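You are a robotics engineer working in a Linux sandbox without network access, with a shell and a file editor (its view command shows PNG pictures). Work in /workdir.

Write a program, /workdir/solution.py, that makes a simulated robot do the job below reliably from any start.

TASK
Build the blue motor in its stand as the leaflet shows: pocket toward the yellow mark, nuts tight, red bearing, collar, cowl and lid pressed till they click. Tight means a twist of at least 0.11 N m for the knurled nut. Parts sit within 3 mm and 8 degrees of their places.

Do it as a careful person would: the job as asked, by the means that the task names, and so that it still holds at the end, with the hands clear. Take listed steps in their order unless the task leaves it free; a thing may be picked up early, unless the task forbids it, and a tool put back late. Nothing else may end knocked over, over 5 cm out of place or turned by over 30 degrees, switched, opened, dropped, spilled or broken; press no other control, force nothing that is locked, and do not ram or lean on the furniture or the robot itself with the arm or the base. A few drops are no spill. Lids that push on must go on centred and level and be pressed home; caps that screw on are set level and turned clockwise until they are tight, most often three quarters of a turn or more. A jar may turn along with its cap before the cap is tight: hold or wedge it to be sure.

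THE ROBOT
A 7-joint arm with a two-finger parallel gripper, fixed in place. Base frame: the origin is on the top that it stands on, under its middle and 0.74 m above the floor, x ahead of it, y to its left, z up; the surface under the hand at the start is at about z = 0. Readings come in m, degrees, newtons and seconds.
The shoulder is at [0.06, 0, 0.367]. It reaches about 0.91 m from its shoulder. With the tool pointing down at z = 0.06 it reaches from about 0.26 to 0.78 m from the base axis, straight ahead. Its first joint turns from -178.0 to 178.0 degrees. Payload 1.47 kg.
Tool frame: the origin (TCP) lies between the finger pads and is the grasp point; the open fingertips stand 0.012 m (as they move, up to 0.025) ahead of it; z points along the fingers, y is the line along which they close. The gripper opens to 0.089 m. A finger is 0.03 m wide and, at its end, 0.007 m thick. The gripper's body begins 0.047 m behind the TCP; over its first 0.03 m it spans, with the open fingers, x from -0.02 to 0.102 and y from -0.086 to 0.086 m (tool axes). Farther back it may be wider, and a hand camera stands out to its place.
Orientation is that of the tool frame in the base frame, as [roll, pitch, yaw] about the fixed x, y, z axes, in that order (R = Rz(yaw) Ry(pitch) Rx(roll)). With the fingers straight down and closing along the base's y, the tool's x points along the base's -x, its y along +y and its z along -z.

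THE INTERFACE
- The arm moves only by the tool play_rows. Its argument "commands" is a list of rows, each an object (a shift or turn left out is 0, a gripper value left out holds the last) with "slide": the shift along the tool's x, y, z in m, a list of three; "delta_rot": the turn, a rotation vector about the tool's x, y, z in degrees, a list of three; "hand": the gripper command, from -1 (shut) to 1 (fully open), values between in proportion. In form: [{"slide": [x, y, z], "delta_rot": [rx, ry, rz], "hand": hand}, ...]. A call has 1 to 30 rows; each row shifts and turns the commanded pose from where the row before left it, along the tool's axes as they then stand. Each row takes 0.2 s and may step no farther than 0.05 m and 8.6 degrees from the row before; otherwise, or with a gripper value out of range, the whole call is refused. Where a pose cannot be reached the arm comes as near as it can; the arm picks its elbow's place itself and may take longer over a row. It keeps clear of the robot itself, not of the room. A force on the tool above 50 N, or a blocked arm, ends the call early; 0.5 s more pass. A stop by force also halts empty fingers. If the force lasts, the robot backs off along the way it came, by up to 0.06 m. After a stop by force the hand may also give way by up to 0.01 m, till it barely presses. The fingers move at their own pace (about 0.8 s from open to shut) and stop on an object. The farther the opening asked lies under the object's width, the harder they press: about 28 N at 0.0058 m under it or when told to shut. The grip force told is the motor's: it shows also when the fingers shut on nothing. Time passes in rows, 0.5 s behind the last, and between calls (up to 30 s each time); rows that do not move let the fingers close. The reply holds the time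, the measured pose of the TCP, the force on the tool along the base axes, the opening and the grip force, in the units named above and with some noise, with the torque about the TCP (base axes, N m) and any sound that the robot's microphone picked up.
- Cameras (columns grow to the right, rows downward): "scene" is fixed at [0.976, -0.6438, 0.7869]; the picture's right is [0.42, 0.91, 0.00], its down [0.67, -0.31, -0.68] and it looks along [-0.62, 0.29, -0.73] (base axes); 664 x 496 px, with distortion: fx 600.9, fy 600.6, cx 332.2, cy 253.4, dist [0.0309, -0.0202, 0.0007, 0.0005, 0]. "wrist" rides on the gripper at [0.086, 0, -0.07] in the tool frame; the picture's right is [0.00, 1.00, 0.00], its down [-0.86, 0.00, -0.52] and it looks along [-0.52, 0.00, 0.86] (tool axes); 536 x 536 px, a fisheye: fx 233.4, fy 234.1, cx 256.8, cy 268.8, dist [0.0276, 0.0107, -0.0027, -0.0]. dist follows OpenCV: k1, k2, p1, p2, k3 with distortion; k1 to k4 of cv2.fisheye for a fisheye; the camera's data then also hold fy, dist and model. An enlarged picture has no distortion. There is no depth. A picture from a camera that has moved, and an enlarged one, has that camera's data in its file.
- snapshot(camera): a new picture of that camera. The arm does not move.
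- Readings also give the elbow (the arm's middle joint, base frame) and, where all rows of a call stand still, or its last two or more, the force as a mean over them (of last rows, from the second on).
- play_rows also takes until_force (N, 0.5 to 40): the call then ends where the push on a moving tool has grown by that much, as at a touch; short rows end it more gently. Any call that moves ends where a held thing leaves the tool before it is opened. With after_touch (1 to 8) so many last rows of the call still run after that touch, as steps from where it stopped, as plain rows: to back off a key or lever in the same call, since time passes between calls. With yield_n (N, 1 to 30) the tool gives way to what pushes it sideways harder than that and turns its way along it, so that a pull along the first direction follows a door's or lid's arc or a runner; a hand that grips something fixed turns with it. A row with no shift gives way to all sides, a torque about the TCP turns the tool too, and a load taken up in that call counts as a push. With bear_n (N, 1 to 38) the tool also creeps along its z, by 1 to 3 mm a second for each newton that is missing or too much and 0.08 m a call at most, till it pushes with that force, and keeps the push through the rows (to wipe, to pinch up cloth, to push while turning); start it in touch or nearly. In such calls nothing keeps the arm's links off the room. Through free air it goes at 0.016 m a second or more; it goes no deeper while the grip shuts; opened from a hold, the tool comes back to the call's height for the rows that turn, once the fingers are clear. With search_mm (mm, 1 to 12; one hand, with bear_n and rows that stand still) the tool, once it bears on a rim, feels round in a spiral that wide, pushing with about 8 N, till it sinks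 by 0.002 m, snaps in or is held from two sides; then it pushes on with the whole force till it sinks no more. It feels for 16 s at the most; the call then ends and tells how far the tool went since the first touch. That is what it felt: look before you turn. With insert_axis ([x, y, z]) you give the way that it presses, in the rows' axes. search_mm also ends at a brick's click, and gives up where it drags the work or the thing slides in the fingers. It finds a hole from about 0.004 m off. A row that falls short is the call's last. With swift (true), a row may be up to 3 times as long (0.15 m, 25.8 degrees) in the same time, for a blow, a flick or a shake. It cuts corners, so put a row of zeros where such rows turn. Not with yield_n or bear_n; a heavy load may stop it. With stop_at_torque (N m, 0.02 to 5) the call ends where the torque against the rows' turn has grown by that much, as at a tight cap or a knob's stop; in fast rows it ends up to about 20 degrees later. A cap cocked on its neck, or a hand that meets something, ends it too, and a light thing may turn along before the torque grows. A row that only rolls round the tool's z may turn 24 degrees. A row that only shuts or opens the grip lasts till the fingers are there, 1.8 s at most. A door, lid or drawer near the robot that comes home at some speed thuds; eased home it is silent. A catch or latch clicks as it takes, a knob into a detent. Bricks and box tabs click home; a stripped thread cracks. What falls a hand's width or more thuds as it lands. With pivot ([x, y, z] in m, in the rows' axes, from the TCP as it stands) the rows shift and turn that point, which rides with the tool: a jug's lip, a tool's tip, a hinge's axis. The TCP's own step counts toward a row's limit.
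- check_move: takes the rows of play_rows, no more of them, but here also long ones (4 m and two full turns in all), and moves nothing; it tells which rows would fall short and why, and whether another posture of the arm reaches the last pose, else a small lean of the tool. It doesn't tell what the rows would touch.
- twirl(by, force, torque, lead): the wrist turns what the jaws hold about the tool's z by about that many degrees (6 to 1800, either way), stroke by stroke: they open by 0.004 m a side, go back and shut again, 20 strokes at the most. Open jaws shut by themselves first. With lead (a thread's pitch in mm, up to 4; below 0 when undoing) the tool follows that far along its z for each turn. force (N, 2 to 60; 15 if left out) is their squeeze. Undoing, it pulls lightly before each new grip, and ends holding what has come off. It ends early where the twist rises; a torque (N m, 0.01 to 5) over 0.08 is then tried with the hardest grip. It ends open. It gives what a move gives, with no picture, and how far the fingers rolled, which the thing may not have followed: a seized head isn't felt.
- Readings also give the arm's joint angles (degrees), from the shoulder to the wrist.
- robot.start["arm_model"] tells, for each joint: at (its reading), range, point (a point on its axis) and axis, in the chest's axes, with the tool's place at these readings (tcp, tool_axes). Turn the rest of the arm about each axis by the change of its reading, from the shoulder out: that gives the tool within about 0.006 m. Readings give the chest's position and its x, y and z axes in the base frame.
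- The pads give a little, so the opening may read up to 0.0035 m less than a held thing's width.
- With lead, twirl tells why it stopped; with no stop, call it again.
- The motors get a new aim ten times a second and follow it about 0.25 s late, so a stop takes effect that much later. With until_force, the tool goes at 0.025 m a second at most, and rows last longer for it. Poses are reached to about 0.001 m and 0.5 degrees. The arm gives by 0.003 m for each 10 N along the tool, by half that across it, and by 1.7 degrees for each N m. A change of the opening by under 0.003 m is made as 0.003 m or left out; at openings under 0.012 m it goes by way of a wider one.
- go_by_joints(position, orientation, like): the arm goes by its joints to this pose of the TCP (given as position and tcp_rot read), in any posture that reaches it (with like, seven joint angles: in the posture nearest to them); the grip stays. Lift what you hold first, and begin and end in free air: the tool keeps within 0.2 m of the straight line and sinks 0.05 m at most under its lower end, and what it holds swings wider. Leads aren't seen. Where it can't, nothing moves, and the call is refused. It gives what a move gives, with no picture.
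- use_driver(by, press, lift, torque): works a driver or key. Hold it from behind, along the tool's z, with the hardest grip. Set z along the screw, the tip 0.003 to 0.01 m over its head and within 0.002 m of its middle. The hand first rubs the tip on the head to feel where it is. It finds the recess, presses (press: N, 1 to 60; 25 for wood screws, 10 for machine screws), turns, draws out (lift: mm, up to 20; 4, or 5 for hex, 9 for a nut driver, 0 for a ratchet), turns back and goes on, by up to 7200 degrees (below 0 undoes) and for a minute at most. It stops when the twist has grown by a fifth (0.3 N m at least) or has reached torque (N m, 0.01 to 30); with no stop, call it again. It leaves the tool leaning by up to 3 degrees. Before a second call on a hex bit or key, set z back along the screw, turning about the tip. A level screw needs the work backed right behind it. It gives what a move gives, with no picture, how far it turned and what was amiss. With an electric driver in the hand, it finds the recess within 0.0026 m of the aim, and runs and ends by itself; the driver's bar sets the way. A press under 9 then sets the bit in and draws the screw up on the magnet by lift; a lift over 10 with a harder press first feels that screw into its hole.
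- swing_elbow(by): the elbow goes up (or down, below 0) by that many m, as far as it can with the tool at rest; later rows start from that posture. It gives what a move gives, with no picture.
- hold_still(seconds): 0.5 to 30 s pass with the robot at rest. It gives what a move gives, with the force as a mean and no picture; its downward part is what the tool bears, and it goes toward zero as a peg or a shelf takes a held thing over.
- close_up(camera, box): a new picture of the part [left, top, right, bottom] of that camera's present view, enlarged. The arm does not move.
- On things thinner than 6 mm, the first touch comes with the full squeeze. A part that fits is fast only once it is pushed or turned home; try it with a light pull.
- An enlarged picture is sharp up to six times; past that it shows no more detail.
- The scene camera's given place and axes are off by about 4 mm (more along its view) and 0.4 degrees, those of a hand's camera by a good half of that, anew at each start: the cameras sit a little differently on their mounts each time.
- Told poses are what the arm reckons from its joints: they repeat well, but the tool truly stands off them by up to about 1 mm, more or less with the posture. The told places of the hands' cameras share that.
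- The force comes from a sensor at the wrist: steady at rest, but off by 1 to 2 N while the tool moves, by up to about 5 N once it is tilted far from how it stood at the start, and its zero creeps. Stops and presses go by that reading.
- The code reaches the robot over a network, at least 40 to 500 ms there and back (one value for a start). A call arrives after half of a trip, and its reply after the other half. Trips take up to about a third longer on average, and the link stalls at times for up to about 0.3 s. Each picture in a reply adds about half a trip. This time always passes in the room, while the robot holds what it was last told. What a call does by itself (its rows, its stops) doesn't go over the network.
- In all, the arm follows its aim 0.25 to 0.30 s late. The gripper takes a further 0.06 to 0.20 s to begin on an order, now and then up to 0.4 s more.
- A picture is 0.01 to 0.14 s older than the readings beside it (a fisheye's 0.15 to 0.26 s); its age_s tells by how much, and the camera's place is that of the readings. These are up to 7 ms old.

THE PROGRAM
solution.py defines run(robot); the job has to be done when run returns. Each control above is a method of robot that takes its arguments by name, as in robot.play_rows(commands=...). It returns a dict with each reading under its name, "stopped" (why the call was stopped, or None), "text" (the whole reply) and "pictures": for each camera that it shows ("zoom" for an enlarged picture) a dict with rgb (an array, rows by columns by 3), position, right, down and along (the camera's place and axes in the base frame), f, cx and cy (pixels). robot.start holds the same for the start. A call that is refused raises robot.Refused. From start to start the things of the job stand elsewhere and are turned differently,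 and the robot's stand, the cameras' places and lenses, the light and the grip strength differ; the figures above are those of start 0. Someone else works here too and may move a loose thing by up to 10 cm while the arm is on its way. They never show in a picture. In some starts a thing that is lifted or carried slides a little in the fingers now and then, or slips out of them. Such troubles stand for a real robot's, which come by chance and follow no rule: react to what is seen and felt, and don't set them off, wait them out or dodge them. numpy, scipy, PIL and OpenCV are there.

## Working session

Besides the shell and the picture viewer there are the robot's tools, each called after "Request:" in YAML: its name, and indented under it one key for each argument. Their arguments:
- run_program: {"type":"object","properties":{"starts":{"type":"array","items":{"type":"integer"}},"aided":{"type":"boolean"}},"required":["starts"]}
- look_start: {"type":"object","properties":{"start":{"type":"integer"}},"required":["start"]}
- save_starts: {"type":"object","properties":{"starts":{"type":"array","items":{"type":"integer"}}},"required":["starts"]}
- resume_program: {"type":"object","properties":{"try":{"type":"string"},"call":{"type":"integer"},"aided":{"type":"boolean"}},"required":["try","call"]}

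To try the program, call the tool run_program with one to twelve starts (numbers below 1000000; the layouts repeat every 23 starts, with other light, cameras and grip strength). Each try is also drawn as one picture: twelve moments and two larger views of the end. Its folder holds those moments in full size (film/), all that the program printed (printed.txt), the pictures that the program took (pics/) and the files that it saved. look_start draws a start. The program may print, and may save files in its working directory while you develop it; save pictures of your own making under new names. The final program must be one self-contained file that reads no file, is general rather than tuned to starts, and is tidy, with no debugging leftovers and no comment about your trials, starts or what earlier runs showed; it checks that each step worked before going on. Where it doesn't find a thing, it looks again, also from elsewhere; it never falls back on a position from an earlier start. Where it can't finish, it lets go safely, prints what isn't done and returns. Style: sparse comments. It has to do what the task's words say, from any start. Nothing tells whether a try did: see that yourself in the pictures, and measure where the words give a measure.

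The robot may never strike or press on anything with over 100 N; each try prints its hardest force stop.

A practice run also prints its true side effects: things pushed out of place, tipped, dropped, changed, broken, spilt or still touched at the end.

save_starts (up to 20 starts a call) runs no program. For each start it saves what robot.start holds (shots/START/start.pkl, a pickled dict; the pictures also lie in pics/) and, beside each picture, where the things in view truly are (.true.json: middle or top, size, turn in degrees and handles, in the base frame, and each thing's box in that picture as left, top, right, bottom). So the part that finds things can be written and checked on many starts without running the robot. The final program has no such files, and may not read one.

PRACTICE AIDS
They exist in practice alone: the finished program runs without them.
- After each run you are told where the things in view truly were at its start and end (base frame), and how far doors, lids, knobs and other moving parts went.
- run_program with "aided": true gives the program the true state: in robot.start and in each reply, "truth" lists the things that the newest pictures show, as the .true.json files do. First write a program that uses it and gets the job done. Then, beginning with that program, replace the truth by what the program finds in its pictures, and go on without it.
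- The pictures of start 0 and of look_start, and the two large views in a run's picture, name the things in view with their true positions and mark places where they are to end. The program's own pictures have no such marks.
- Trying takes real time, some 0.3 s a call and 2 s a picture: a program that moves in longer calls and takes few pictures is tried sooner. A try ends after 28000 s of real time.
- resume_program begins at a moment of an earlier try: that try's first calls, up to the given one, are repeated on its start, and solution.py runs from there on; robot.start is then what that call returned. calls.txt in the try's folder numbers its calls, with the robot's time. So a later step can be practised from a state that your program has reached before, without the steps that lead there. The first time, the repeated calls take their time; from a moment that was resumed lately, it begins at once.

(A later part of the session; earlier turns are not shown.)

```bash
cd /workdir && cat src/i_bench.py
```

```text
CARRY = 0.025
TALL = (DRIVE, STATOR, ROTOR, COWL, CAPACITOR)


@dataclass
class Held:
    """A part in the hand: its foot in the tool frame, and its turn against the hand's heading."""
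    kind: Kind
    foot: np.ndarray
    yaw: float
    grasp: Grasp


class Bench:
    """Knows what stands where, and picks up and sets down loose parts."""

    def __init__(self, robot):
        self.arm = Arm(robot)
        self.eye = Eye(self.arm)
        self.loose, self.built = [], []
        self.held = None
        self.fallen = set()

    def wanted(self, kind):
        if kind.upright:
            return self.wanted(kind.upright) * (kind.upright in self.fallen)
        return (4 if kind is NUT else 1) - sum(part.kind is kind for part in [*self.built, self.held] if part)

    def known(self, kind):
        """The surest sightings of a kind, as many as are still wanted."""
        parts = [part for part in self.loose if kind in (part.kind, part.kind.family) and part.sure]
        return sorted(parts, key=lambda part: -part.trust)[:self.wanted(kind)]

    def standing(self):
        return [part for part in self.loose
                if part in self.known(part.kind) or part.sure > 0.55 and self.wanted(part.kind)]

    def room(self, *without):
        return self.fixed.plus(part for part in self.standing() + self.built if part not in without)

    def hover(self):
        return max([0.05] + [part.p[2] + part.kind.height for part in self.built]) + 0.015

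    def go(self, *goals, step=0.04):
        """Moves through free air, in stages: the elbow drifts aside, fastest with the arm folded or the hand aslant."""
        way = self.arm.way(goals, step)
        while way:
            drift = [6 * step + ramp(stretch(pose), 0.28, 0.16) + ramp(pose.tilt, 10, 40) for pose in way]
            n = np.searchsorted(np.cumsum(drift), 2.7) + 1
            stage, way = way[:n], way[n:]
            if not self.arm.follow(stage):
                raise Blocked(f"the arm was stopped: {self.arm.stopped}")
            if way:
                self.arm.raise_elbow()
        self.arm.settle()

    def way_over(self, goal):
        return self.arm.pose.at(max(TRAVEL, self.arm.p[2])), goal.at(max(TRAVEL, goal.p[2]))

    def untangle(self):
        """Takes the arm back to its plain posture."""
        az = azimuth(self.arm.p)
        free = Pose(at_height(SHOULDER + 0.42 * toward(az), 0.33), az)
        with suppress(Blocked):
            self.go(*self.way_over(free))
        if self.arm.p[2] > TRAVEL - 0.01:
            self.arm.go_by_joints(free)

    def travel(self, goal):
        """Up, across and down to goal, with an empty hand."""
        if np.abs(self.arm.reply["joint angles"])[[2, 4]].max() > 80:
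            self.untangle()
        self.go(*self.way_over(goal))
        self.arm.raise_elbow()
        if goal.p[2] < TRAVEL:
            self.go(goal)

    def spots(self, half_y, cell):
        """Places on the bench that the hand reaches well."""
        spots = Grid(self.stand, 0.33, half_y, cell, self.yaw).points(0).reshape(-1, 3)
        radius = np.linalg.norm(spots[:, :2] - SHOULDER[:2], axis=1)
        return spots[(radius > 0.27) & (radius < 0.66) & (np.linalg.norm(spots - self.stand, axis=1) > 0.11)]

    def detour(self, goal, room):
        """A pose on the way to goal that keeps the held part over bare bench and off its brink, above all when high."""
        start, held = self.arm.pose, self.held

        def hazard(poses):
            feet = np.array([pose.p + pose.axes @ held.foot for pose in poses])
            gaps = [room.distance(feet * [1, 1, 0] + z * UP) - min(held.kind.radius, 0.045) for z in (MM, 0.04)]
            rolling_off = 0.8 * ramp(self.from_brink(feet), 0.07 + feet[:, 2], 0.03)
            return (ramp(np.array(gaps), 0.01, -0.005).sum(0) + rolling_off).mean()

        def cost(via):
            legs = sum(apart(end.p, via.p) * (1 + 8 * (end.p + end.axes @ held.foot)[2])
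                       * (0.25 + hazard(end.way_to(via.at(end.p[2]), 0.02))) for end in (start, goal))
            return legs + 2 * abs(goal.p[2] - start.p[2]) * hazard([via, via.at(goal.p[2])])

        roll, tilt = (start.roll + goal.roll) / 2, (start.tilt + goal.tilt) / 2
        vias = [Pose(at_height(p, start.p[2]), azimuth(p) + roll, tilt) for p in self.spots(0.15, 0.03)]
        vias = [via for via in vias if reachable(via, 0.19) and reachable(via.at(max(goal.p[2], start.p[2]) + 0.05))
                and apart(start.p, via.p) + apart(via.p, goal.p) < apart(start.p, goal.p) + 0.2]
        return min([start, goal.at(start.p[2]), *vias], key=cost)

    def carry(self, goal, slack=0.0):
        """Takes the held part to goal, no higher than what stands in the way asks for."""
        arm, held, room = self.arm, self.held, self.room()
        disc = Grid([0, 0], 0.07, 0.07, 0.005).points(0).reshape(-1, 3)
        disc = disc[np.linalg.norm(disc, axis=1) <= held.kind.radius]
        load = held.foot + np.vstack([disc, np.linspace(0, held.kind.height * UP, 12)]) @ goal.axes
        heights = -(goal.axes @ held.foot)[2] + np.arange(CARRY, 0.17, 0.01)

        def lowest(pose):
            clear = (z for z in heights if room.clearance(pose.at(z), arm.opening, arm.opening, load) > 0.014)
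            return next(clear, heights[-1])

        via = self.detour(goal, room)
        out, on = [arm.pose, *arm.pose.way_to(via, 0.015)], [via, *via.way_to(goal.at(via.p[2]), 0.015)]
        z = [max(lowest(pose), arm.p[2]) for pose in out] + [max(lowest(pose), goal.p[2]) for pose in on]
        z = np.minimum(np.maximum.accumulate(z), np.maximum.accumulate(z[::-1])[::-1]) + slack
        way = out + on
        steps = [pose.at(max(z[k:k + 2])) for k in range(len(way) - 1) for pose in way[k:k + 2]]
        self.go(*steps, goal.shifted(slack * UP), step=0.017)

    def align(self, goal):
        """Takes out what a long move has left over."""
        for _ in range(3):
            if np.linalg.norm(self.arm.p - goal.p) > 0.6 * MM or abs(wrap(self.arm.pose.heading - goal.heading)) > 0.6:
                self.go(goal)

    def find_stand(self):
        arm, eye = self.arm, self.eye
        grid = Grid([0.45, 0], 0.5, 0.75, 2 * MM)
        found = [c for picture in arm.robot.start["pictures"].values()
                 for c in stand_candidates(View(picture, colour_gain(picture["rgb"])), grid)]
        guesses = [xy for _, xy in sorted(found, key=lambda c: -c[0]) if 0.25 < apart(xy, SHOULDER) < 0.7]
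        for guess in guesses + [SHOULDER + 0.42 * toward(a) for a in (0, -35, 35)]:
            az = azimuth(guess)
            top = eye.above(at_height(SHOULDER + max(apart(guess, SHOULDER), 0.38) * toward(az), 0), az, 0.36)
            arm.move(arm.pose.at(0.4))
            arm.go_by_joints(top.at(0.4))
            self.go(top)
            arm.rest()
            eye.gain = colour_gain(eye.wide().picture["rgb"])
            view = eye.look(at_height(guess, 0.04)[None], 0.19)
            for _, xy in stand_candidates(view, Grid(guess, 0.15, 0.15, MM)):
                yaw, share = mark_yaw(view, at_height(xy, 0))
                if share > 0.25 and self.measure_stand(at_height(xy, 0), yaw):
                    return
        raise Trouble("the stand was not found")

    def measure_stand(self, middle, yaw):
        arm, eye, az = self.arm, self.eye, azimuth(middle)
        shots = []
        for roll, over in ((-100, True), (-100, False), (0, False), (0, True), (100, True), (100, False)):
            self.go(eye.above(middle, az + roll, 0.175) if over else Pose(at_height(middle, 0.175), az + roll))
            arm.raise_elbow()
            arm.rest()
            shots.append((eye.look(at_height(middle, 0.02)[None], 0.088), arm.axes, eye.off_hand()))
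        stand, mount, bias = calibrate(shots, Part(STAND, middle, yaw))
        if stand.sure > 0.5:
            self.stand, self.yaw, eye.mount, eye.bias = stand.p, stand.yaw, mount, bias
        return stand.sure > 0.5

    def sweep(self, middle, half_x, half_y, roll=0):
        az, r = azimuth(middle), np.clip(apart(middle, SHOULDER) - 0.04, 0.33, 0.64)
        self.travel(Pose(at_height(SHOULDER + r * toward(az), 0.33), az + roll))
        self.arm.rest()
        view = self.eye.sweep(middle, half_x, half_y, self.yaw)
        return view, Grid(middle, half_x + 0.04, half_y + 0.03, MM, self.yaw)

    def survey(self):
        sweeps = [self.sweep(self.stand + x * toward(self.yaw), 0.16, 0.235) for x in (-0.26, 0.02, 0.3)]
        self.top = stitched([sweeps[k][0] for k in (0, 2, 1)], Grid(self.stand, 0.5, 0.32, MM, self.yaw))
        self.outline = bench_outline(self.top)
        leaflet, yaw, share = find_leaflet(self.top, self.stand, self.yaw)
        if share < 0.4:
            raise Trouble("the leaflet was not found")
        self.fixed = Room(np.vstack([ROBOT_SOLIDS, Part(STAND, self.stand, self.yaw).solids]), leaflet, yaw)
        for sweep in sweeps:
            self.chart(*sweep)
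        for kind in LOOKS:
            self.search(kind, self.wanted(kind))

    def spot(self, view, grid, kinds=LOOKS):
        kinds = [kind for kind in kinds if self.wanted(kind)]
        parts = spot_parts(view, grid, kinds, self.fixed.under_base, self.built, self.fallen)
        return [part for part in parts if not part.kind.upright
                or self.from_brink(part.p) > 0.012 and self.fixed.from_leaflet(at_height(part.p, 0)) > 0.004]

    def from_brink(self, points):
        (low, high), pixels = self.outline, self.top.project(points * [1, 1, 0])
        return np.minimum(pixels - low, high - pixels).min(-1) * MM

    def chart(self, view, grid, kinds=LOOKS):
        """Enters what a view shows. Of two sightings in one place the surer one stays, unless one part fell there."""
        self.loose = [part for part in self.loose if self.wanted(part.kind)]
        for part in self.spot(view, grid, kinds):
            rivals = [old for old in self.loose
                      if (old.kind.family is part.kind.family or not (part.dropped or old.dropped))
                      and apart(old.p, part.p) < 0.4 * (old.kind.width + part.kind.width) + 0.002]
            same = [old for old in rivals if apart(old.p, part.p) < 0.004
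                    and (old.kind is part.kind or old.kind not in LOOKS and old.kind.family is part.kind.family)]
            if same:
                same[0].sure = max(same[0].sure, part.sure)
            elif all(old.trust < part.sure for old in rivals):
                surer = self.fixed.under_base.plus(self.built + [p for p in self.standing() if p.trust > part.sure])
                if part.dropped or surer.distance(part.p[None] + MM * UP)[0] > 0:
                    part.doubts += bool(part.kind in TALL or part.kind.upright) and in_line(view, part, surer)
                    self.loose = [old for old in self.loose if old not in rivals] + [part]

    def search(self, kind, count=1, near=None):
        """Looks over the bench, from ever new places, till that many of a kind are known."""
        lines = ((-0.26, 0.02, 0.3), 0.1, 0), ((-0.26, 0.02, 0.3), -0.12, 0), ((-0.38, -0.12, 0.16, 0.4), 0.0, 70)
        spots = [(self.stand + turn("z", self.yaw) @ [x, y, 0], roll) for xs, y, roll in lines for x in xs]
        if near is not None:
            spots = [(near, 0), *sorted(spots, key=lambda spot: apart(spot[0], near) + spot[1])]
        for middle, roll in spots:
            if sum(part.trust > 0.3 for part in self.known(kind)) < count:
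                self.chart(*self.sweep(middle, 0.14, 0.14, roll))

    def viewpoint(self, p):
        az, r = azimuth(p), apart(p, SHOULDER)
        if r > 0.33:
            return Pose(at_height(SHOULDER + np.clip(r - 0.085, 0.3, 0.68) * toward(az), TRAVEL), az)
        aside = -60 if toward(az + 90) @ toward(self.yaw + 90) > 0 else 60
        return Pose(at_height(SHOULDER + 0.29 * toward(az), TRAVEL), az + aside)

    def look_at(self, part, spare):
        self.arm.rest()
        return self.eye.look(part.edges, spare)

    def measure(self, part):
        """Looks at a part and its neighbours from above and corrects its place; one that is not there is struck off."""
        self.travel(self.viewpoint(part.p))
        view = self.look_at(part, 0.015)
        seen = sight(view, part.kind, part.under_foot, part.dropped)
        there = seen.sure > max(0.3, (0.55 if part.kind.upright else 0.4) - 0.1 * part.doubts * part.dropped)
        if there:
            part.kind, part.p, part.yaw, part.lean = seen.kind, seen.p, seen.yaw, seen.lean
            part.sure = part.sure if seen.sure > 0.6 else min(part.sure, seen.sure)
        else:
            part.sure, part.doubts = 0.0, part.doubts + 1
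        self.chart(self.eye.look(part.p[None], 0.085), Grid(part.p, 0.11, 0.11, MM))
        half_x, half_y = np.abs(part.p - self.stand)[:2] / 2 + 0.15
        self.chart(self.eye.wide(), Grid((part.p + self.stand) / 2, half_x, half_y, 2 * MM), TALL)
        return view if there and part in self.loose else None

    def lift(self, part, grasp, first_view=None):
        """Grips a part; False if it has moved, is out of reach or was missed."""
        arm, kind = self.arm, part.kind
        over = grasp.pose.shifted(grasp.back + (kind.height - kind.tips + 0.03) * UP)
        part.misses.append((grasp.pose, np.inf))
        if not arm.can_reach(*self.way_over(over), grasp.pose.shifted(grasp.back), grasp.pose):
            return False
        self.travel(over)
        part.misses[-1] = (grasp.pose, 2)
        arm.grip(grasp.opening)
        seen = part
        if not kind.upright:
            view = self.look_at(part, 0.008)
            if fit_place([view], part).sure > 0.25:
                seen = fit_place([first_view, view], part)
            elif not in_line(view, part, self.room(part)):
                part.doubts += 1
                return False
        pose = grasp.following(part, seen)
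        part.p, part.yaw = seen.p, seen.yaw
        self.align(pose.shifted(grasp.back).at(over.p[2]))
        gripped = self.shut_on(part, replace(grasp, pose=pose))
        if grasp.back.any():
            self.go(pose.shifted(grasp.back).at(arm.p[2] + 2 * MM), step=0.005)
        return gripped

    def shut_on(self, part, grasp):
        arm, kind, pose = self.arm, part.kind, grasp.pose
        if not arm.move(pose.shifted(grasp.back), pose, step=0.003, until_force=8):
            if arm.p[2] > pose.p[2] + 1.5 * MM:
                return False
            self.go(arm.pose.shifted(MM * UP))
        arm.grip(0)
        arm.rest()
        play = 0.75 if kind.family in TWINS and part.skew(pose.heading) < 8 else 4.5
        if abs(arm.opening - grasp.width) > play * MM:
            part.doubts += 1
            if kind in TWINS and abs(arm.opening - TWINS[kind].width) < 0.5 * MM:
                part.kind, part.sure, part.doubts = TWINS[kind], 1.0, 0
            arm.grip(grasp.opening)
            return False
        yaw = part.yaw - arm.pose.heading
        squared = wrap(yaw, 90) if kind is SHIELD else 0.0
        self.held = Held(kind, (part.p - arm.p) @ arm.axes * [1, 0, 1], yaw - squared, grasp)
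        arm.holding = arm.opening
        self.loose.remove(part)
        return True

    def holding_at(self, foot, heading):
        """The pose that brings the held part's foot to this place."""
        tilt = self.held.grasp.pose.tilt
        return Pose(foot - Pose(foot, heading, tilt).axes @ self.held.foot, heading, tilt)

    @property
    def foot(self):
        return self.arm.p + self.arm.axes @ self.held.foot

    def let_go(self, gap=0.008):
        arm, held = self.arm, self.held
        part = Part(held.kind, self.foot, arm.pose.heading + held.yaw, dropped=held.kind.family in self.fallen)
        self.held, arm.holding = None, 0.0
        arm.grip(held.grasp.width + gap)
        self.go(arm.pose.shifted((held.kind.height - held.kind.tips + 0.012) * UP), step=0.01)
        return part

    def is_bare(self, part):
        return colours(self.top.sample(self.top.project(part.footprint)[None]))["white"].mean() < 0.03

    def free_spots(self, part, grasp, wish=None):
        """Bare places near a part where this grasp can set it down and a plain one can take it up later.

        They lie out of the way of the grasp wish.
        """
        kind = part.kind
        room = self.room(part).plus([Part(MOTOR, self.stand, self.yaw)])
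        spots = self.spots(0.12 if kind is ROTOR else 0.18, 0.015)
        gap = np.minimum(room.distance(spots + MM * UP) - min(kind.radius, 0.04), 0.035)
        cost = np.linalg.norm(spots - part.p, axis=1) - 15 * gap + 0.1 * ramp(self.from_brink(spots), 0.12, 0.04)
        spots, cost = spots[gap > 0.006], cost[gap > 0.006]
        for spare, twists in ((0.014, (0,)), (0.01, (-30, 30, -60, 60, -90, 90)), (0.005, (0, -45, 45, -90, 90))):
            for spot, twist in product(spots[np.argsort(cost)], twists):
                spin = azimuth(spot) - azimuth(part.p) + twist
                there = Part(kind, spot, part.yaw + spin)
                pose = grasp.following(part, there)
                over = pose.at(max(pose.p[2], grasp.depth) + 0.002)
                if reachable(pose, 0.19) and room.distance(there.footprint).min() > spare and self.is_bare(there) \
                        and self.room(part).clearance(over, grasp.width, grasp.opening) > spare / 2 \
                        and not (wish and self.hinders(there, wish)) \
                        and plan_grasp(there, room, True, self.suits(there), spare / 2):
                    yield spot, pose.heading

    def hinders(self, part, grasp):
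        return grasp.clearance(self.fixed.plus([part])) < min(grasp.clearance(self.fixed), 0.008)

    def suits(self, part):
        """The stator has to be held so that the last joint can turn its pocket to the mark."""
        spin = self.yaw - part.yaw - azimuth(self.stand)
        return lambda heading: part.kind is not STATOR or abs(wrap(heading + spin)) < EASY_ROLL

    def set_down(self, slack=0.0, wish=None):
        """Puts the held part, whose height in the hand is known to within slack, on a free spot."""
        arm, held = self.arm, self.held
        part = Part(held.kind, self.foot, arm.pose.heading + held.yaw)
        grasp = replace(held.grasp, pose=self.holding_at(self.foot, arm.pose.heading))
        for spot, heading in self.free_spots(part, grasp, wish):
            over = self.holding_at(spot + 0.012 * UP, heading)
            if arm.can_reach(arm.pose.shifted(0.03 * UP), over):
                self.carry(over, slack)
                arm.move(over.shifted(-(0.013 + slack) * UP), step=0.0012, until_force=3)
                self.loose.append(self.let_go())
                self.loose[-1].p[2] = 0
                return
        raise Trouble(f"there is no room to set the {held.kind.name} down")

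    def set_upright(self):
        """Gives the fallen part in the hand a quarter turn and lets it down; an upturned one needs two.

        Where the fingers would meet the bench first, the turn stops short and the part tips the rest of the way.
        """
        arm, held = self.arm, self.held
        kind, tilt = ON_ITS_SIDE.get(held.kind, held.kind.upright), held.grasp.pose.tilt
        middle = held.foot + held.kind.height / 2 * UP @ arm.axes
        for short in range(0, 25, 3):
            grasp = replace(held.grasp, pose=replace(arm.pose, tilt=tilt - np.copysign(90 - short, tilt)))
            foot = grasp.pose.axes @ middle - (toward(short) @ [kind.height / 2, 0.37 * kind.width, 0]) * UP
            if -foot[2] > grasp.depth + 1.5 * MM:
                break
        foot[2] = min(foot[2], -grasp.depth - 2.5 * MM)
        self.held = Held(kind, foot @ grasp.pose.axes, 180.0 * (tilt < 0), grasp)
        self.set_down()
        part = self.loose[-1]
        grasp = kind.upright and plan_grasp(part, self.room(part), True)
        if grasp and self.lift(part, grasp):
            self.set_upright()

    def easiest_to_move(self, part, extra):
        """The part itself, or a neighbour that hems it in and the grasp that would then take it."""
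        def option(other):
            grasp = plan_grasp(other, self.room(other), False)
            if grasp is None or other is part:
                return grasp.cost if grasp else np.inf, other, None
            room = self.room(part, other).plus(extra)
            if not part.lean and (wish := plan_grasp(part, room, True, self.suits(part), 0.003)):
                return grasp.cost + 2, other, wish
            if wish := plan_grasp(part, room, False):
                return grasp.cost + 6 + wish.cost, other, wish
            return grasp.cost + (60 if self.hinders(other, ideal) else 120) + 100 * apart(part.p, other.p), other, ideal

        own = option(part)
        movable = [other for other in self.standing() if other.kind is not REST and other is not part]
        ideal = own[0] >= 4 and plan_grasp(part, self.room(part, *movable), False)
        near = [other for other in movable if ideal and (apart(other.p, part.p) < 0.16 or self.hinders(other, ideal))]
        return min([own, *map(option, near)], key=lambda choice: choice[0])[1:]

    def make_way(self, part, view=None, extra=()):
        """Brings a part that no plain grasp can take, or a neighbour of it, to a free spot."""
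        other, wish = self.easiest_to_move(part, extra)
        view = other is part and view or self.measure(other)
        grasp = view and plan_grasp(other, self.room(other), False)
        if grasp and next(self.free_spots(other, grasp, wish), None) and self.lift(other, grasp, view):
            self.set_down(0.015 * other.dropped, wish)

    def look_on_stand(self, kind):
        """A wide part that fell on the stand or the motor may have stayed there."""
        self.travel(self.eye.above(self.stand, azimuth(self.stand), TRAVEL + 0.03))
        view = self.look_at(Part(kind, at_height(self.stand, self.hover())), 0.015)
        seen = max((sight(view, kind, at_height(self.stand, z), True) for z in np.arange(0.04, self.hover(), 0.003)),
                   key=lambda part: part.sure)
        if seen.sure > 0.65:
            self.loose.append(replace(seen, dropped=True))

    def choose(self, kind, near):
        """A part of this kind. One that is not found may lie on its side or have been taken for its twin."""
        if kind in self.fallen and kind.width > 0.05 and all(part.trust < 0.6 for part in self.known(kind)):
            self.look_on_stand(kind)
        self.search(kind, near=near)
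        if not self.known(kind):
            self.fallen.add(kind)
            self.search(kind, near=near)
        if not self.known(kind):
            twins = [part for part in self.loose if part.kind is TWINS.get(kind) and part.sure]
            if not twins:
                raise Missing(f"the {kind.name} was not found")
            twin = min(twins, key=lambda part: part.trust)
            twin.kind, twin.sure = kind, 1.0
        return min(self.known(kind), key=lambda part: (len(part.misses), apart(part.p, self.stand)))

    def take(self, kind):
        last = None
        for attempt in range(16):
            if attempt == 4:
                self.fallen.add(kind)
            elif attempt == 8:
                self.search(kind, np.inf, last)
            part = self.choose(kind, last)
            last, view = part.p, self.measure(part)
            if view is None:
                continue
            grasp = None if part.lean else plan_grasp(part, self.room(part), True, self.suits(part))
            if grasp is None:
                part.doubts += part.sure < (0.75 if part.kind.upright else 0.6)
                self.make_way(part, view)
            elif self.lift(part, grasp, view):
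                if part.kind is kind:
                    return
                self.set_upright()
        raise Missing(f"the {kind.name} could not be picked up")

    def hemmed_in(self):
        """Parts that the grown motor would keep the hand from taking at their turn."""
        motor = self.fixed.plus([Part(MOTOR, self.stand, self.yaw)])
        for k, kind in enumerate(KINDS[1:], 1):
            for part in self.known(kind):
                room = motor.plus(other for other in self.standing()
                                  if other is not part and other.kind not in KINDS[:k])
                if not (plan_grasp(part, room, True, self.suits(part), 0.003) if apart(part.p, self.stand) < 0.16
                        else plan_grasp(part, motor, False, margin=0.005)):
                    yield part

    def clear_stand(self):
        for _ in range(10):
            part = min(self.hemmed_in(), key=lambda part: len(part.misses), default=None)
            if part is None:
                return
            self.make_way(part, extra=[Part(MOTOR, self.stand, self.yaw)])

    def free_hand(self):
        """Rises clear after a slip. The fingers may have shut on another thing, or the part hangs by a rod or rim."""
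        arm = self.arm
        self.held, arm.holding = None, 0.0
        arm.rest(1.5)
        for gap in (0.008, 0.03, 0.06):
            if arm.opening > 0.002:
                arm.move(arm.pose.at(0.03), step=0.003, until_force=4)
                arm.grip(arm.opening + gap)
            self.go(arm.pose.at(max(arm.p[2] + 0.01, TRAVEL)), step=0.02)
            arm.grip(0)
            if arm.opening < 0.002:
                return

    def start_over(self, trouble):
        """After a slip or a stop: frees the hand and looks for what has fallen."""
        if isinstance(trouble, Slipped):
            lost = at_height(self.foot, 0)
            self.fallen.add(self.held.kind.family)
            self.free_hand()
            self.chart(*self.sweep(lost, 0.14, 0.14))
        elif trouble and self.held:
            self.arm.raise_elbow()
            self.set_down()
        elif trouble:
            self.untangle()

    def withdraw(self):
        """Puts down what the hand still holds and takes the hand clear."""
        with suppress(Trouble):
            if self.held:
                self.set_down()
        self.arm.holding = 0.0
        if self.held:
            self.arm.move(self.arm.pose.shifted(-self.foot[2] * UP), step=0.003, until_force=3)
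            self.let_go()
        self.go(self.arm.pose.at(0.3))
```

```bash
cd /workdir && cat src/e_parts.py src/f_eye.py src/h_find.py
```

```text
def post(radius, top, x=0.0, y=0.0, half=0.0):
    """Solids are rows of x, y, yaw, half sides, corner radius and top."""
    return np.array([x * MM, y * MM, 0, half * MM, half * MM, radius * MM, top * MM])


def placed_solids(solids, p, yaw):
    solids = np.array(solids)
    solids[:, :2] = solids[:, :2] @ turn("z", yaw)[:2, :2].T + p[:2]
    return solids + [0, 0, yaw, 0, 0, 0, p[2]]


@dataclass(eq=False)
class Kind:
    """A part's drawing. It is gripped across width, with the fingertips tips above its foot.

    Where it matters, the hand's heading is the part's turn plus across, give or take whole periods.
    The drawing of a part that has fallen over names its upright kind.
    """
    name: str
    radius: float
    height: float
    width: float
    tips: float
    edges: list
    solids: list = None
    period: float = 0.0
    across: float = 0.0
    upright: "Kind" = None

    def __post_init__(self):
        self.solids = self.solids or [post(self.radius, self.height)]
        sizes = np.array([self.radius, self.height, self.width, self.tips])
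        self.radius, self.height, self.width, self.tips = sizes * MM
        self.grip = (self.tips + self.height) / 2
        self.edges = np.vstack(self.edges)
        self.family = self.upright or self


def lying(kind, profile, marks=(), tips=1):
    """A round part on its side, its foot toward its turn. profile gives its radius from one height to another."""
    half, thick = kind.height / MM / 2, max(r for _, _, r in profile)
    grip = next(r for low, high, r in profile if low < half < high)
    foot, head = profile[0][2], profile[-1][2]
    edges = [side(half, -0.8 * r, 0.8 * r, thick, NOT_GREEN, (a,)) for r, a in ((foot, 0), (head, 180))]
    solids = []
    for low, high, r in profile:
        for s in (-1, 1):
            edges.append(side(r, s * (half - low - 1), s * (half - high + 1), thick, NOT_GREEN, (180 + 90 * s,)))
        solids.append(np.array([half - (low + high) / 2, 0, 0, (high - low) / 2, r, 0, thick + r]) * MM)
    return Kind(kind.name, np.hypot(half, foot), 2 * thick, 2 * grip, tips, [*edges, *marks], solids, 360, upright=kind)


def upturned(kind, edges):
    sizes = np.array([kind.radius, kind.height, kind.width]) / MM
    return Kind(kind.name, *sizes, 1, edges, kind.solids, kind.period, upright=kind)


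ROD = 26.5
POCKET_OUT = 49.5
DRIVE = Kind("drive end shield", 45, 79, 80, 58,
             [circle(7.6, 4, DARK), circle(14.7, 12.2, ANY), side(31.85, -20, 20, 9, LIGHT)],
             [post(0, 12, half=32), *(post(5, 79, *c) for c in corners(ROD))], period=90, across=45)
RED_BEARING = Kind("red bearing", 13, 8, 26, 2,
                   [circle(10.63, 8, RED), circle(7.14, 8, less(RED)), circle(5.22, 8, DARK)])
STATOR = Kind("stator", 64, 50, 62, 34,
              [circle(31, 50, BLUE), circle(28.6, 50, DARK), circle(17.2, 38.3, DARK),
               circle(13.1, 31, DARK, y=-POCKET_OUT), circle(15.1, 31, ANY, y=-POCKET_OUT)],
              [post(31.5, 50), post(15, 31, y=-POCKET_OUT)], period=90)
ROTOR = Kind("rotor", 16.5, 128, 8, 88, [circle(15.0, 78.5, LIGHT), circle(1.4, 128, LIGHT, count=24)],
             [post(16.5, 80), post(5, 128)])
SPACER = Kind("spacer", 7.5, 7, 15, 1.5, [circle(7.25, 6.5, ANY), circle(4.5, 6.5, DARK)])
GREEN_BEARING = Kind("green bearing", 11, 7, 22, 1.5,
                     [circle(8.8, 7, GREEN), circle(6.07, 7, less(GREEN)), circle(4.17, 7, DARK)])
SHIELD = Kind("fan end shield", 45, 17, 64, 3.5,
              [circle(5.13, 17, DARK), side(31.85, -28, 28, 10.7, LIGHT),
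               *(circle(3.6, 10.7, DARK, *c, 30) for c in corners(ROD))],
              [post(0, 11, half=32), post(26, 14), post(13, 17)], period=90)
NUT = Kind("knurled nut", 8, 14, 15.9, 6, [circle(7.4, 14, BRASS), circle(2.7, 14, DARK)])
FAN = Kind("fan", 22.5, 12.5, 44, 1, [circle(3.2, 12.4, DARK), circle(22.5, 1.7, LIGHT)])
COLLAR = Kind("collar", 7.5, 8, 14.8, 2, [circle(7.5, 7.5, WARM), circle(3.18, 7.5, DARK)])
COWL = Kind("cowl", 28.5, 36, 57, 20, [*(circle(r, 36.3, LIGHT) for r in (11.6, 16.6, 21.5)),
                                        *(circle(r, 36.3, DARK) for r in (14.3, 19.3, 24.3))])
CAPACITOR = Kind("capacitor", 13, 44, 22, 32, [circle(8, 44.2, LIGHT), circle(11, 41.3, YELLOW)])
LID = Kind("lid", 15, 18, 30, 7, [circle(14, 18, ANY), circle(15, 17, ANY)])
KINDS = (DRIVE, RED_BEARING, STATOR, ROTOR, SPACER, GREEN_BEARING, SHIELD, NUT, FAN, COLLAR, COWL, CAPACITOR, LID)
LYING_ROTOR = lying(ROTOR, [(0, 42, 4.3), (42, 48, 5.7), (48, 80, 16.5), (80, 106, 3.4), (106, 128, 2.6)])
LYING_NUT = lying(NUT, [(0, 3.3, 5.9), (3.3, 14, 7.95)],
                  [side(3.7, s * 6.5, s * 7.5, 8, NOT_GREEN, (0, 0)) for s in (-1, 1)])
SLUMPED_NUT = Kind(NUT.name, 10, 16, 15.9, 1,
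                   [*(placed(circle(r, 7, tone, count=30), 8.3 * MM * UP, turn("y", -56))
                      for r, tone in ((7.4, ANY), (2.7, DARK))), side(7.95, -3, 3, 8, NOT_GREEN, (90, 270))],
                   period=360, upright=NUT)
LYING_SPACER, LYING_COLLAR = lying(SPACER, [(0, 7, 7.5)]), lying(COLLAR, [(0, 8, 7.4)])
LYING_RED, LYING_GREEN = lying(RED_BEARING, [(0, 8, 13)]), lying(GREEN_BEARING, [(0, 7, 11)])
LYING_FAN, LYING_LID = lying(FAN, [(0, 12.5, 22.2)]), lying(LID, [(0, 18, 15)])
LYING_COWL = lying(COWL, [(0, 36, 28.5)], tips=13)
LYING_CAPACITOR = lying(CAPACITOR, [(0, 41, 11), (42, 44, 8.5)], [side(15.5, -7, 7, 21, YELLOW, (0, 0, 0))])
LYING_SHIELD = Kind(SHIELD.name, 33, 64, 64, 20,
                    [side(5.2, -30, 30, 64, LIGHT, (0,)), side(-1.9, -30, 30, 64, DARK, (0,)),
                     side(31.8, -2, 2, 64, LIGHT, (90, 270))],
                    [np.array([0, 0, 0, 8.5, 32, 0, 64]) * MM], period=360, upright=SHIELD)
LYING_DRIVE = Kind(DRIVE.name, 55, 64, 58, 42,
                   [placed(edges, -2 * MM * UP, turn("y", -3)) for edges in (
                       side(39.5, -30, 30, 64, LIGHT, (0,)), side(31, -22, 22, 64, DARK, (0,)),
                       *(side(ROD + r, s * -26, s * 32, 58.5, tone, (180 - 90 * s,))
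                         for s in (-1, 1) for r, tone in ((1.8, LIGHT), (-1.8, DARK))))],
                   [np.array([0, 0, 0, 40, 32, 0, 64]) * MM], period=360, upright=DRIVE)
UPTURNED = {SHIELD: upturned(SHIELD, [circle(11.2, 17, ANY), circle(27.4, 17, ANY), side(31.85, -28, 28, 14.2, LIGHT),
                                      *(circle(3.6, 14.2, DARK, *c, 20) for c in corners(ROD))]),
            NUT: upturned(NUT, [circle(7.7, 10.7, BRASS), circle(3.8, 14, DARK)]),
            FAN: upturned(FAN, [circle(3.2, 12.5, DARK), circle(22.5, 12.5, LIGHT)]),
            COWL: upturned(COWL, [circle(28.5, 36, LIGHT), circle(26.8, 36, DARK),
                                  circle(11.6, 1.5, LIGHT, count=30), circle(14.3, 1.5, DARK, count=30)]),
            LID: upturned(LID, [circle(15, 18, NOT_GREEN), circle(12.95, 18, DARK)])}
ON_ITS_SIDE = {UPTURNED[kind.upright]: kind for kind in (LYING_SHIELD, LYING_NUT, LYING_FAN, LYING_COWL, LYING_LID)}
TWINS = {NUT: COLLAR, COLLAR: NUT}  # alike in glare; the fingers tell them apart
MOTOR = Kind("motor", 64, 145, 0, 0, [circle(1, 0, ANY)],
             [post(3, 120, half=32), post(29, 146), post(15, 100, y=-POCKET_OUT)])
REST = Kind("rotor rest", 56, 48, 80, 0, [side(29.8, -25, 25, 48, WARM), circle(7.4, 48, DARK)],
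            [post(0, 8, half=40), post(0, 49, half=30)], period=90)
STAND = Kind("stand", 93, 49, 0, 0,
             [circle(12, 40, DARK), side(39.85, -14, 14, 40, WARM), side(65.7, -45, 45, 5.2, BLUE),
              *(circle(5, 10, LIGHT, *c, 24) for c in corners(56))],
             [post(0, 5, half=66), post(0, 49, half=40), *(post(6, 11, *c) for c in corners(56)),
              *(post(1, 7.5, x, -54, half=10) for x in (-16, 0, 16))], period=360)
SHAFT_TIP = Kind("shaft", 4, 138, 0, 0, [circle(1.4, 138, LIGHT, count=24)])
POCKET = Kind("pocket", 15, 31, 30, 25, [circle(13.1, 31, DARK), circle(15.1, 31, ANY)])
PLATE = 0.006
ROBOT_SOLIDS = np.array([[0, 0.047, 0, 0.09, 0.125, 0, 0.1], post(120, 100), post(65, 420, SHOULDER[0] / MM)])
BASE, BASE_HEADROOM = np.array([[-0.137, -0.126, 0], [0.137, 0.22, 0.1]]), 0.068


@dataclass(eq=False)
class Part:
    """A part with the middle of its foot at p.

    One that was dropped may rest on another thing. Then lean is its rotation vector, and p lies under its grip.
    """
    kind: Kind
    p: np.ndarray
    yaw: float = 0.0
    sure: float = 1.0
    lean: tuple = ()
    dropped: bool = False
    doubts: int = 0
    misses: list = field(default_factory=list)

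    @property
    def trust(self):
        return self.sure - 0.2 * self.doubts

    @property
    def axes(self):
        tipped = Rotation.from_rotvec([*self.lean, 0], degrees=True).as_matrix() if self.lean else np.eye(3)
        return tipped @ turn("z", self.yaw)

    def skew(self, heading):
        """How far a hand with this heading is from shutting squarely across a part that lies on its side."""
        return abs(wrap(heading - self.yaw, 180)) if self.kind.upright and self.kind.period else 0.0

    @property
    def under_foot(self):
        return at_height(self.p - self.kind.grip * self.axes[:, 2], self.p[2])

    def lay(self, edges):
        axes = self.axes
        return placed(edges, self.under_foot + min(self.kind.radius, 0.036) * np.hypot(*axes[:2, 2]) * UP, axes)

    @property
    def edges(self):
        return self.lay(self.kind.edges)

    @property
    def solids(self):
        return placed_solids(self.kind.solids, self.p, self.yaw)

    @property
    def footprint(self):
        cells = Grid(self.p, 0.07, 0.07, 0.004, self.yaw).points(self.p[2] + MM).reshape(-1, 3)
        return cells[solid_distance(self.solids, cells) < 0.002]


def best_place(view, part, span, cell, turns=(0,)):
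    """The part, shifted and turned to where its edges stand out most."""
    shifts = Grid(part.p, span, span, cell).points(part.p[2]).reshape(-1, 1, 3)
    best = (-np.inf, part)
    for yaw in part.yaw + np.array(turns if part.kind.period else (0,)):
        trial = np.repeat(placed(part.kind.edges[::2], 0, turn("z", yaw))[None], len(shifts), 0)
        trial[..., :3] += shifts
        strength = edge_strength(view, trial, 0.7 * cell)
        if strength.max() > best[0]:
            best = (strength.max(), Part(part.kind, shifts[strength.argmax(), 0], yaw))
    return best[1]


def fit_place(views, part):
    """The part where its drawing lies on the pictures' edges; sure is the share that does."""
    def scene(x):
        grown = np.hstack([edges[:, :3] + 0.5 * MM * np.tanh(2 * x[4]) * edges[:, 3:6], edges[:, 3:]])
        return [(view, Part(part.kind, x[:3] * MM, x[3], lean=tuple(x[5:])).lay(grown)) for view in views]

    edges = part.kind.edges
    prior = [0.02, 0.02, 0.3 if len(views) > 1 else 100, 0.05 if part.kind.period else 100, 1] + [0.02] * len(part.lean)
    x, quality = fit_edges(scene, np.r_[part.p / MM, part.yaw, 0, part.lean], prior=prior)
    return Part(part.kind, at_height(x * MM, part.p[2]), x[3], quality, tuple(x[5:]))


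def fit_leaning(view, flat):
    """The part as it rests on some other thing, where that fits the picture clearly better than flat."""
    tipped = [replace(flat, lean=tuple(angle * toward(a)[:2])) for angle in (8, 18) for a in range(0, 360, 45)]
    fits = (fit_place([view], replace(part, p=2 * part.p - part.under_foot)) for part in tipped)
    best = max(fits, key=lambda part: part.sure)
    return best if 4 < np.hypot(*best.lean) < 40 and best.sure > flat.sure + 0.15 else flat
class Eye:
    """The wrist camera. Its told pose is off by mount, which rides with the hand, and by bias, which does not."""

    def __init__(self, arm):
        self.arm = arm
        self.lens = arm.robot.start["pictures"]["wrist"]
        self.place = arm.axes.T @ (self.lens["position"] - arm.p)
        self.axes = arm.axes.T @ camera_axes(self.lens)
        self.gain = colour_gain(self.lens["rgb"])
        self.mount, self.bias = np.zeros((2, 2, 3))

    def view(self, picture):
        return View(picture, self.gain, self.mount @ self.arm.axes.T - self.bias)

    def wide(self):
        return self.view(self.arm.robot.snapshot(camera="wrist")["pictures"]["wrist"])

    def off_hand(self):
        """The shift and the turn from where the hand carries the camera to its told pose."""
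        arm, picture = self.arm, self.wide().picture
        twist = Rotation.from_matrix(camera_axes(picture) @ (arm.axes @ self.axes).T)
        return np.array([picture["position"] - arm.p - arm.axes @ self.place, twist.as_rotvec()])

    def local(self, points):
        return ((points - self.arm.p) @ self.arm.axes - self.place) @ self.axes

    def enlarged(self, middle, half):
        u, v = np.clip(middle, half, self.lens["rgb"].shape[0] - 1 - half)
        reply = self.arm.robot.close_up(camera="wrist", box=[u - half, v - half, u + half, v + half])
        return self.view(reply["pictures"]["zoom"])

    def look(self, edges, spare):
        """An enlarged picture of these edges and what lies within spare of them."""
        q = self.local(edges[:, :3])
        uv = project(self.lens, q)
        half = np.ptp(uv, axis=0).max() / 2 + self.lens["f"] * spare / np.linalg.norm(q, axis=1).mean()
        return self.enlarged((uv.min(0) + uv.max(0)) / 2, np.clip(half, 45, 130))

    def sweep(self, middle, half_x, half_y, yaw):
        """A sharp picture of this part of the bench, put together from enlargements."""
        uv = project(self.lens, self.local(Grid(middle, half_x, half_y, 0.01, yaw).points(0.01))).reshape(-1, 2)
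        low, high = uv.min(0), uv.max(0)
        counts = np.ceil((high - low) / 125).astype(int)
        half = max(45, ((high - low) / counts).max() / 2 + 3)
        tiles = [low + (np.array(k) + 0.5) * (high - low) / counts for k in np.ndindex(*counts)]
        tiles = [tile for tile in tiles if (np.abs(uv - tile) < half).all(1).sum() > 12]
        views = sorted((self.enlarged(tile, half) for tile in tiles), key=lambda view: view.picture["f"])
        return stitched([self.wide(), *views], Grid(middle, half_x + 0.06, half_y + 0.06, 0.5 * MM, yaw))

    def above(self, point, heading, z):
        """The pose that has the camera straight over point."""
        return Pose(at_height(point - self.place[0] * toward(heading), z), heading)


def stand_candidates(view, grid):
    r, g, b = np.moveaxis(view.plan(grid, 0.04) + 1, -1, 0)
    wood = (r > 1.13 * g) & (r < 1.7 * g) & (g > 1.2 * b) & (g < 2.1 * b) & (r > 90)
    hole, block, beyond = (grid.ring_mean(wood, *radii) for radii in ((0, 0.008), (0.015, 0.038), (0.062, 0.075)))
    return grid.peaks(block - beyond - 0.5 * hole, 0.2, 0.07, 3)


def mark_yaw(view, middle):
    """The turn of the stand, whose -y side bears the yellow mark, and how much of the mark shows."""
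    def yellow(yaw):
        r, g, b = np.moveaxis(view.plan(Grid(middle - 0.055 * toward(yaw + 90), 0.025, 0.008, MM, yaw), 0.004), -1, 0)
        return ((g > 0.8 * r) & (g > 1.7 * b) & (r > 130)).mean()

    share, yaw = max((yellow(yaw), yaw) for yaw in range(-180, 180, 2))
    return yaw, share


def calibrate(shots, stand):
    """The stand's place and the camera's mount and bias, from views of it with the hand's axes and Eye.off_hand."""
    views, hands, offs = zip(*shots)
    terms = np.vstack([np.hstack([hand, np.eye(3)[:, :2]]) for hand in hands])
    bias = np.linalg.lstsq(terms, np.hstack(offs).T, rcond=None)[0][3:].T @ np.eye(2, 3)
    seen = [fit_place([view], best_place(view, stand, 12 * MM, MM, (-3, 0, 3))) for view in views]
    spots = [view.project(part.edges[::5, :3]) for view, part in zip(views, seen)]

    def scene(x):
        for view, hand in zip(views, hands):
            view.correct(x[3:].reshape(2, 3) * MM @ hand.T - bias)
        edges = Part(STAND, at_height(x * MM, 0), x[2]).edges
        return [(view, edges) for view in views]

    def misses(x):
        return np.ravel([view.project(edges[::5, :3]) - uv for (view, edges), uv in zip(scene(x), spots)])

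    start = np.r_[stand.p[:2] / MM, stand.yaw, np.zeros(6)]
    rough = least_squares(lambda x: np.r_[misses(x), 6 * x[3:]], start, loss="soft_l1", f_scale=3).x
    x, quality = fit_edges(scene, rough, (2.5, 1.5, 0.8, 0.5))
    return Part(STAND, at_height(x * MM, 0), x[2], quality), x[3:].reshape(2, 3) * MM, bias
# What each part looks like from above: colour, height, inner and outer radius (mm), and the share of it in that ring.
LOOKS = {
    DRIVE: [("white", 12, 16, 25, 1), ("white", 9, 28, 31, 1), ("white", 4, 0, 6, 0), ("white", 9, 48, 54, 0)],
    RED_BEARING: [("red", 8, 7.8, 10, 1), ("red", 8, 0, 5, 0), ("red", 8, 12.5, 16, 0)],
    STATOR: [("orange", 44, 20, 24, 1), ("blue", 50, 28.5, 31, 1), ("orange", 44, 0, 12, 0)],
    ROTOR: [("white", 78, 5, 14, 1), ("white", 78, 17, 21, 0), ("bench", 50, 0, 15, 0)],
    SPACER: [("brass", 7, 5, 6.8, 1), ("brass", 7, 0, 2.5, 0), ("brass", 7, 3, 3.8, 0), ("brass", 7, 9, 12, 0)],
    GREEN_BEARING: [("green", 7, 6.8, 8.1, 1), ("green", 7, 0, 4, 0), ("green", 7, 10, 14, 0),
                    ("white", 7, 9.4, 10.4, 1)],
    SHIELD: [("white", 13, 7, 31, 1), ("white", 17, 0, 4, 0), ("white", 17, 5.5, 7, 1), ("white", 11, 48, 54, 0)],
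    NUT: [("brass", 14, 4.5, 6.8, 1), ("brass", 14, 3.3, 4.2, 1), ("brass", 14, 0, 2, 0), ("brass", 14, 9, 12, 0)],
    FAN: [("white", 8, 5, 15, 1), ("white", 2, 17, 21, 1), ("white", 12, 0, 2.5, 0), ("white", 2, 26, 30, 0)],
    COLLAR: [("amber", 8, 4.2, 6.8, 1), ("brass", 8, 0, 2, 0), ("orange", 8, 10, 13, 0)],
    COWL: [("blue", 36, 0, 6, 1), ("blue", 36, 24.5, 27, 1), ("blue", 4, 25, 28, 1), ("blue", 20, 42, 48, 0)],
    CAPACITOR: [("brass", 44, 0, 2.5, 1), ("brass", 44, 3, 9.5, 1), ("yellow", 41, 9, 10.5, 1), ("bench", 4, 8, 12, 0),
                ("yellow", 24, 30, 36, 0)],
    LID: [("grey", 18, 0, 12.5, 1), ("grey", 18, 18, 22, 0)],
    LYING_DRIVE: [("white", 58, 24, 42, 0.3), ("white", 58, 0, 16, 0), ("white", 58, 52, 60, 0)],
    LYING_RED: [("white", 25, 0, 3, 1), ("white", 23, 6, 10, 0.2), ("white", 13, 16, 20, 0)],
    LYING_GREEN: [("white", 21, 0, 3, 1), ("white", 19, 5, 9, 0.2), ("white", 11, 14, 18, 0)],
    LYING_ROTOR: [("bench", 16, 0, 15, 0), ("bench", 16, 25, 32, 1), ("blue", 16, 0, 15, 0), ("wood", 16, 0, 15, 0)],
    LYING_SHIELD: [("white", 64, 0, 3, 1), ("white", 64, 24, 31, 0.09), ("white", 64, 8, 42, 0)],
    LYING_NUT: [("golden", 8, 0, 2.5, 1), ("golden", 8, 2.5, 6, 1), ("golden", 8, 13, 16, 0)],
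    LYING_SPACER: [("golden", 8, 0, 3, 1), ("golden", 8, 10, 13, 0)],
    LYING_COLLAR: [("amber", 8, 0, 3, 1), ("amber", 8, 10, 13, 0)],
    LYING_CAPACITOR: [("golden", 12, 0, 9, 1), ("bench", 12, 0, 9, 0), ("golden", 12, 27, 32, 0)],
    LYING_FAN: [("white", 38, 0, 4, 1), ("bench", 22, 14, 20, 1), ("white", 22, 27, 31, 0)],
    LYING_COWL: [("blue", 50, 0, 14, 1), ("blue", 28, 38, 44, 0)],
    LYING_LID: [("grey", 24, 0, 7, 1), ("grey", 15, 20, 24, 0)],
    REST: [("wood", 48, 10, 28, 1), ("bench", 8, 0, 38, 0), ("wood", 8, 60, 68, 0)],
}


def colours(rgb):
    """How much each pixel is of each colour. Glare bleaches brass and shifts orange toward yellow."""
    hue, saturation, value = np.moveaxis(cv2.cvtColor(rgb, cv2.COLOR_RGB2HSV), -1, 0)

    def tint(middle, spread):
        return ramp(np.abs(wrap(hue - middle)), spread + 5, spread)

    reddish = ramp(hue + 20 * np.minimum(saturation, 0.65), 53, 50) * tint(30, 16)
    bench = tint(144, 35) * ramp(saturation, 0.06, 0.11) * ramp(saturation, 0.42, 0.34)
    yellow = tint(52, 18) * ramp(value, 130, 160) * (1 - 0.55 * reddish)
    orange = reddish * ramp(saturation, 0.2, 0.3) * ramp(value, 70, 110)
    white = ramp(saturation, 0.22, 0.14) * ramp(value, 135, 160) * (1 - bench)
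    return {"red": tint(0, 12) * ramp(saturation, 0.15, 0.3),
            "orange": orange,
            "amber": np.maximum(orange, 0.35 * yellow * ramp(saturation, 0.2, 0.3)),
            "golden": np.maximum(tint(48, 16) * ramp(saturation, 0.2, 0.3), 0.7 * white),
            "brass": np.maximum(yellow, white),
            "yellow": yellow * ramp(saturation, 0.1, 0.2),
            "wood": tint(33, 10) * ramp(saturation, 0.2, 0.3) * ramp(value, 70, 100),
            "green": tint(142, 14) * ramp(saturation, 0.2, 0.3) * ramp(value, 125, 150),
            "blue": tint(214, 12) * ramp(saturation, 0.22, 0.34),
            "grey": ramp(saturation, 0.12, 0.07) * ramp(value, 175, 155) * ramp(value, 45, 60),
            "white": white, "bench": bench}


def likeness(view, grid, kinds):
    """For each kind, how well its look fits at each cell of the grid."""
    shares = colours(view.rgb)
    pixels = cache(lambda z: np.clip(view.project(grid.points(z * MM)), -9, 1e4).astype(np.float32))
    plan = cache(lambda colour, z: cv2.remap(shares[colour].astype(np.float32), pixels(z), None, cv2.INTER_LINEAR))
    scores = {}
    for kind in kinds:
        scores[kind] = view.holds(pixels(LOOKS[kind][0][1]), 8).astype(np.float32)
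        for colour, z, inner, outer, due in LOOKS[kind]:
            share = grid.ring_mean(plan(colour, z), inner * MM, outer * MM)
            scores[kind] *= np.minimum(share / due, 1) if due else 1 - share
    return scores


def sight_standing(view, kind, p):
    turns = np.arange(0, 360 if kind is STATOR else 90, 3)
    rough = best_place(view, Part(kind, p), 0.003 + 0.1 * (kind.radius + kind.height), 1.5 * MM, turns[::3])
    return fit_place([view], best_place(view, rough, 1.5 * MM, 0.75 * MM, turns - turns[-1] / 2))


def sight(view, kind, p, dropped):
    """The part of this kind that fits best near p; sure is the quality of the fit."""
    if kind.upright and kind not in ON_ITS_SIDE:
        shapes = (LYING_NUT, SLUMPED_NUT) if kind.upright is NUT else (kind,)
        roughs = (best_place(view, Part(shape, p), 0.006, 1.5 * MM, np.arange(0, 360, 5)) for shape in shapes)
        turned = (best_place(view, replace(rough, yaw=rough.yaw + a), 3 * MM, 0.75 * MM, range(-4, 5))
                  for rough in roughs for a in range(0, 360, 90))
        return max((fit_place([view], part) for part in turned), key=lambda part: part.sure)
    dropped, kind = dropped or kind.upright, kind.family
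    flat = sight_standing(view, kind, p)
    if dropped and kind in UPTURNED:
        over = sight_standing(view, UPTURNED[kind], p)
        if over.sure > min(0.85, flat.sure + 0.35):
            return over
    return fit_leaning(view, flat) if dropped and flat.sure < 0.7 and kind is not ROTOR else flat


def in_line(view, part, room):
    """Whether the line of sight to a part meets something in the room, before or behind it."""
    ray = part.p + LOOKS[part.kind][0][1] * MM * UP - view.origin
    line = view.origin + ray * (part.p[2] + np.arange(1, 150, 2)[:, None] * MM - view.origin[2]) / ray[2]
    return room.distance(line).min() <= 0


def spot_parts(view, grid, kinds, fixed, built, fallen):
    """The parts that stand in this view. A weak match in line with a better one, or with the motor, doesn't count."""
    found = []
    for kind, score in likeness(view, grid, kinds).items():
        count = 10 if kind is NUT or kind.upright else 4
        for like, xy in grid.peaks(score, 0.12, max(0.012, 0.7 * kind.radius), count):
            if fixed.distance(fixed.ground(xy)[None] + MM * UP)[0] > 0:
                part = sight(view, kind, fixed.ground(xy), kind in fallen and like > 0.25)
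                sure = part.sure * np.sqrt(like) * (0.8 if part.lean else 1)
                found.append(replace(part, kind=kind, sure=sure, dropped=kind.family in fallen))
    kept = []
    for part in sorted(found, key=lambda part: -part.sure):
        unmistakable = part.dropped and part.kind in (RED_BEARING, GREEN_BEARING)
        room = fixed.plus(built if unmistakable else built + kept)
        foot = part.p + MM * UP + circle(0.0 if part.dropped else 0.3 * part.kind.width / MM, 0, ANY, count=8)[:, :3]
        if part.sure > 0.3 and room.distance(foot).min() > 0 and (part.sure > 0.5 or not in_line(view, part, room)):
            kept.append(part)
    return kept


def bench_outline(top):
    """The lowest and highest pixel of the bench in a picture from straight above."""
    green = np.uint8(cv2.blur(np.float32(colours(top.rgb)["bench"]), (9, 9)) > 0.7)
    outline = max(cv2.findContours(green, cv2.RETR_EXTERNAL, cv2.CHAIN_APPROX_SIMPLE)[0], key=cv2.contourArea)[:, 0]
    return outline.min(0), outline.max(0)


def find_leaflet(view, stand, yaw):
    """The middle of the leaflet's foot, its turn, and how much of the foot shows."""
    def foot(yaw):
        grid = Grid(middle, 0.32, 0.07, 2 * MM, yaw)
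        shares = colours(view.plan(grid, 0.0))
        step = np.roll(shares["white"], -1, 0) * np.roll(shares["bench"], 2, 0) * np.roll(shares["bench"], 5, 0)
        score = cv2.blur(np.float32(step), (round(2 * LEAFLET_HALF / grid.cell), 1), borderType=cv2.BORDER_CONSTANT)
        return *grid.peaks(score, -1, 0.1, 1)[0], yaw

    middle = stand + 0.23 * toward(yaw + 90)
    share, xy, yaw = max((foot(a) for a in yaw + np.arange(-14, 14.1, 0.5)), key=lambda fit: fit[0])
    return at_height(xy, 0), yaw, share
```

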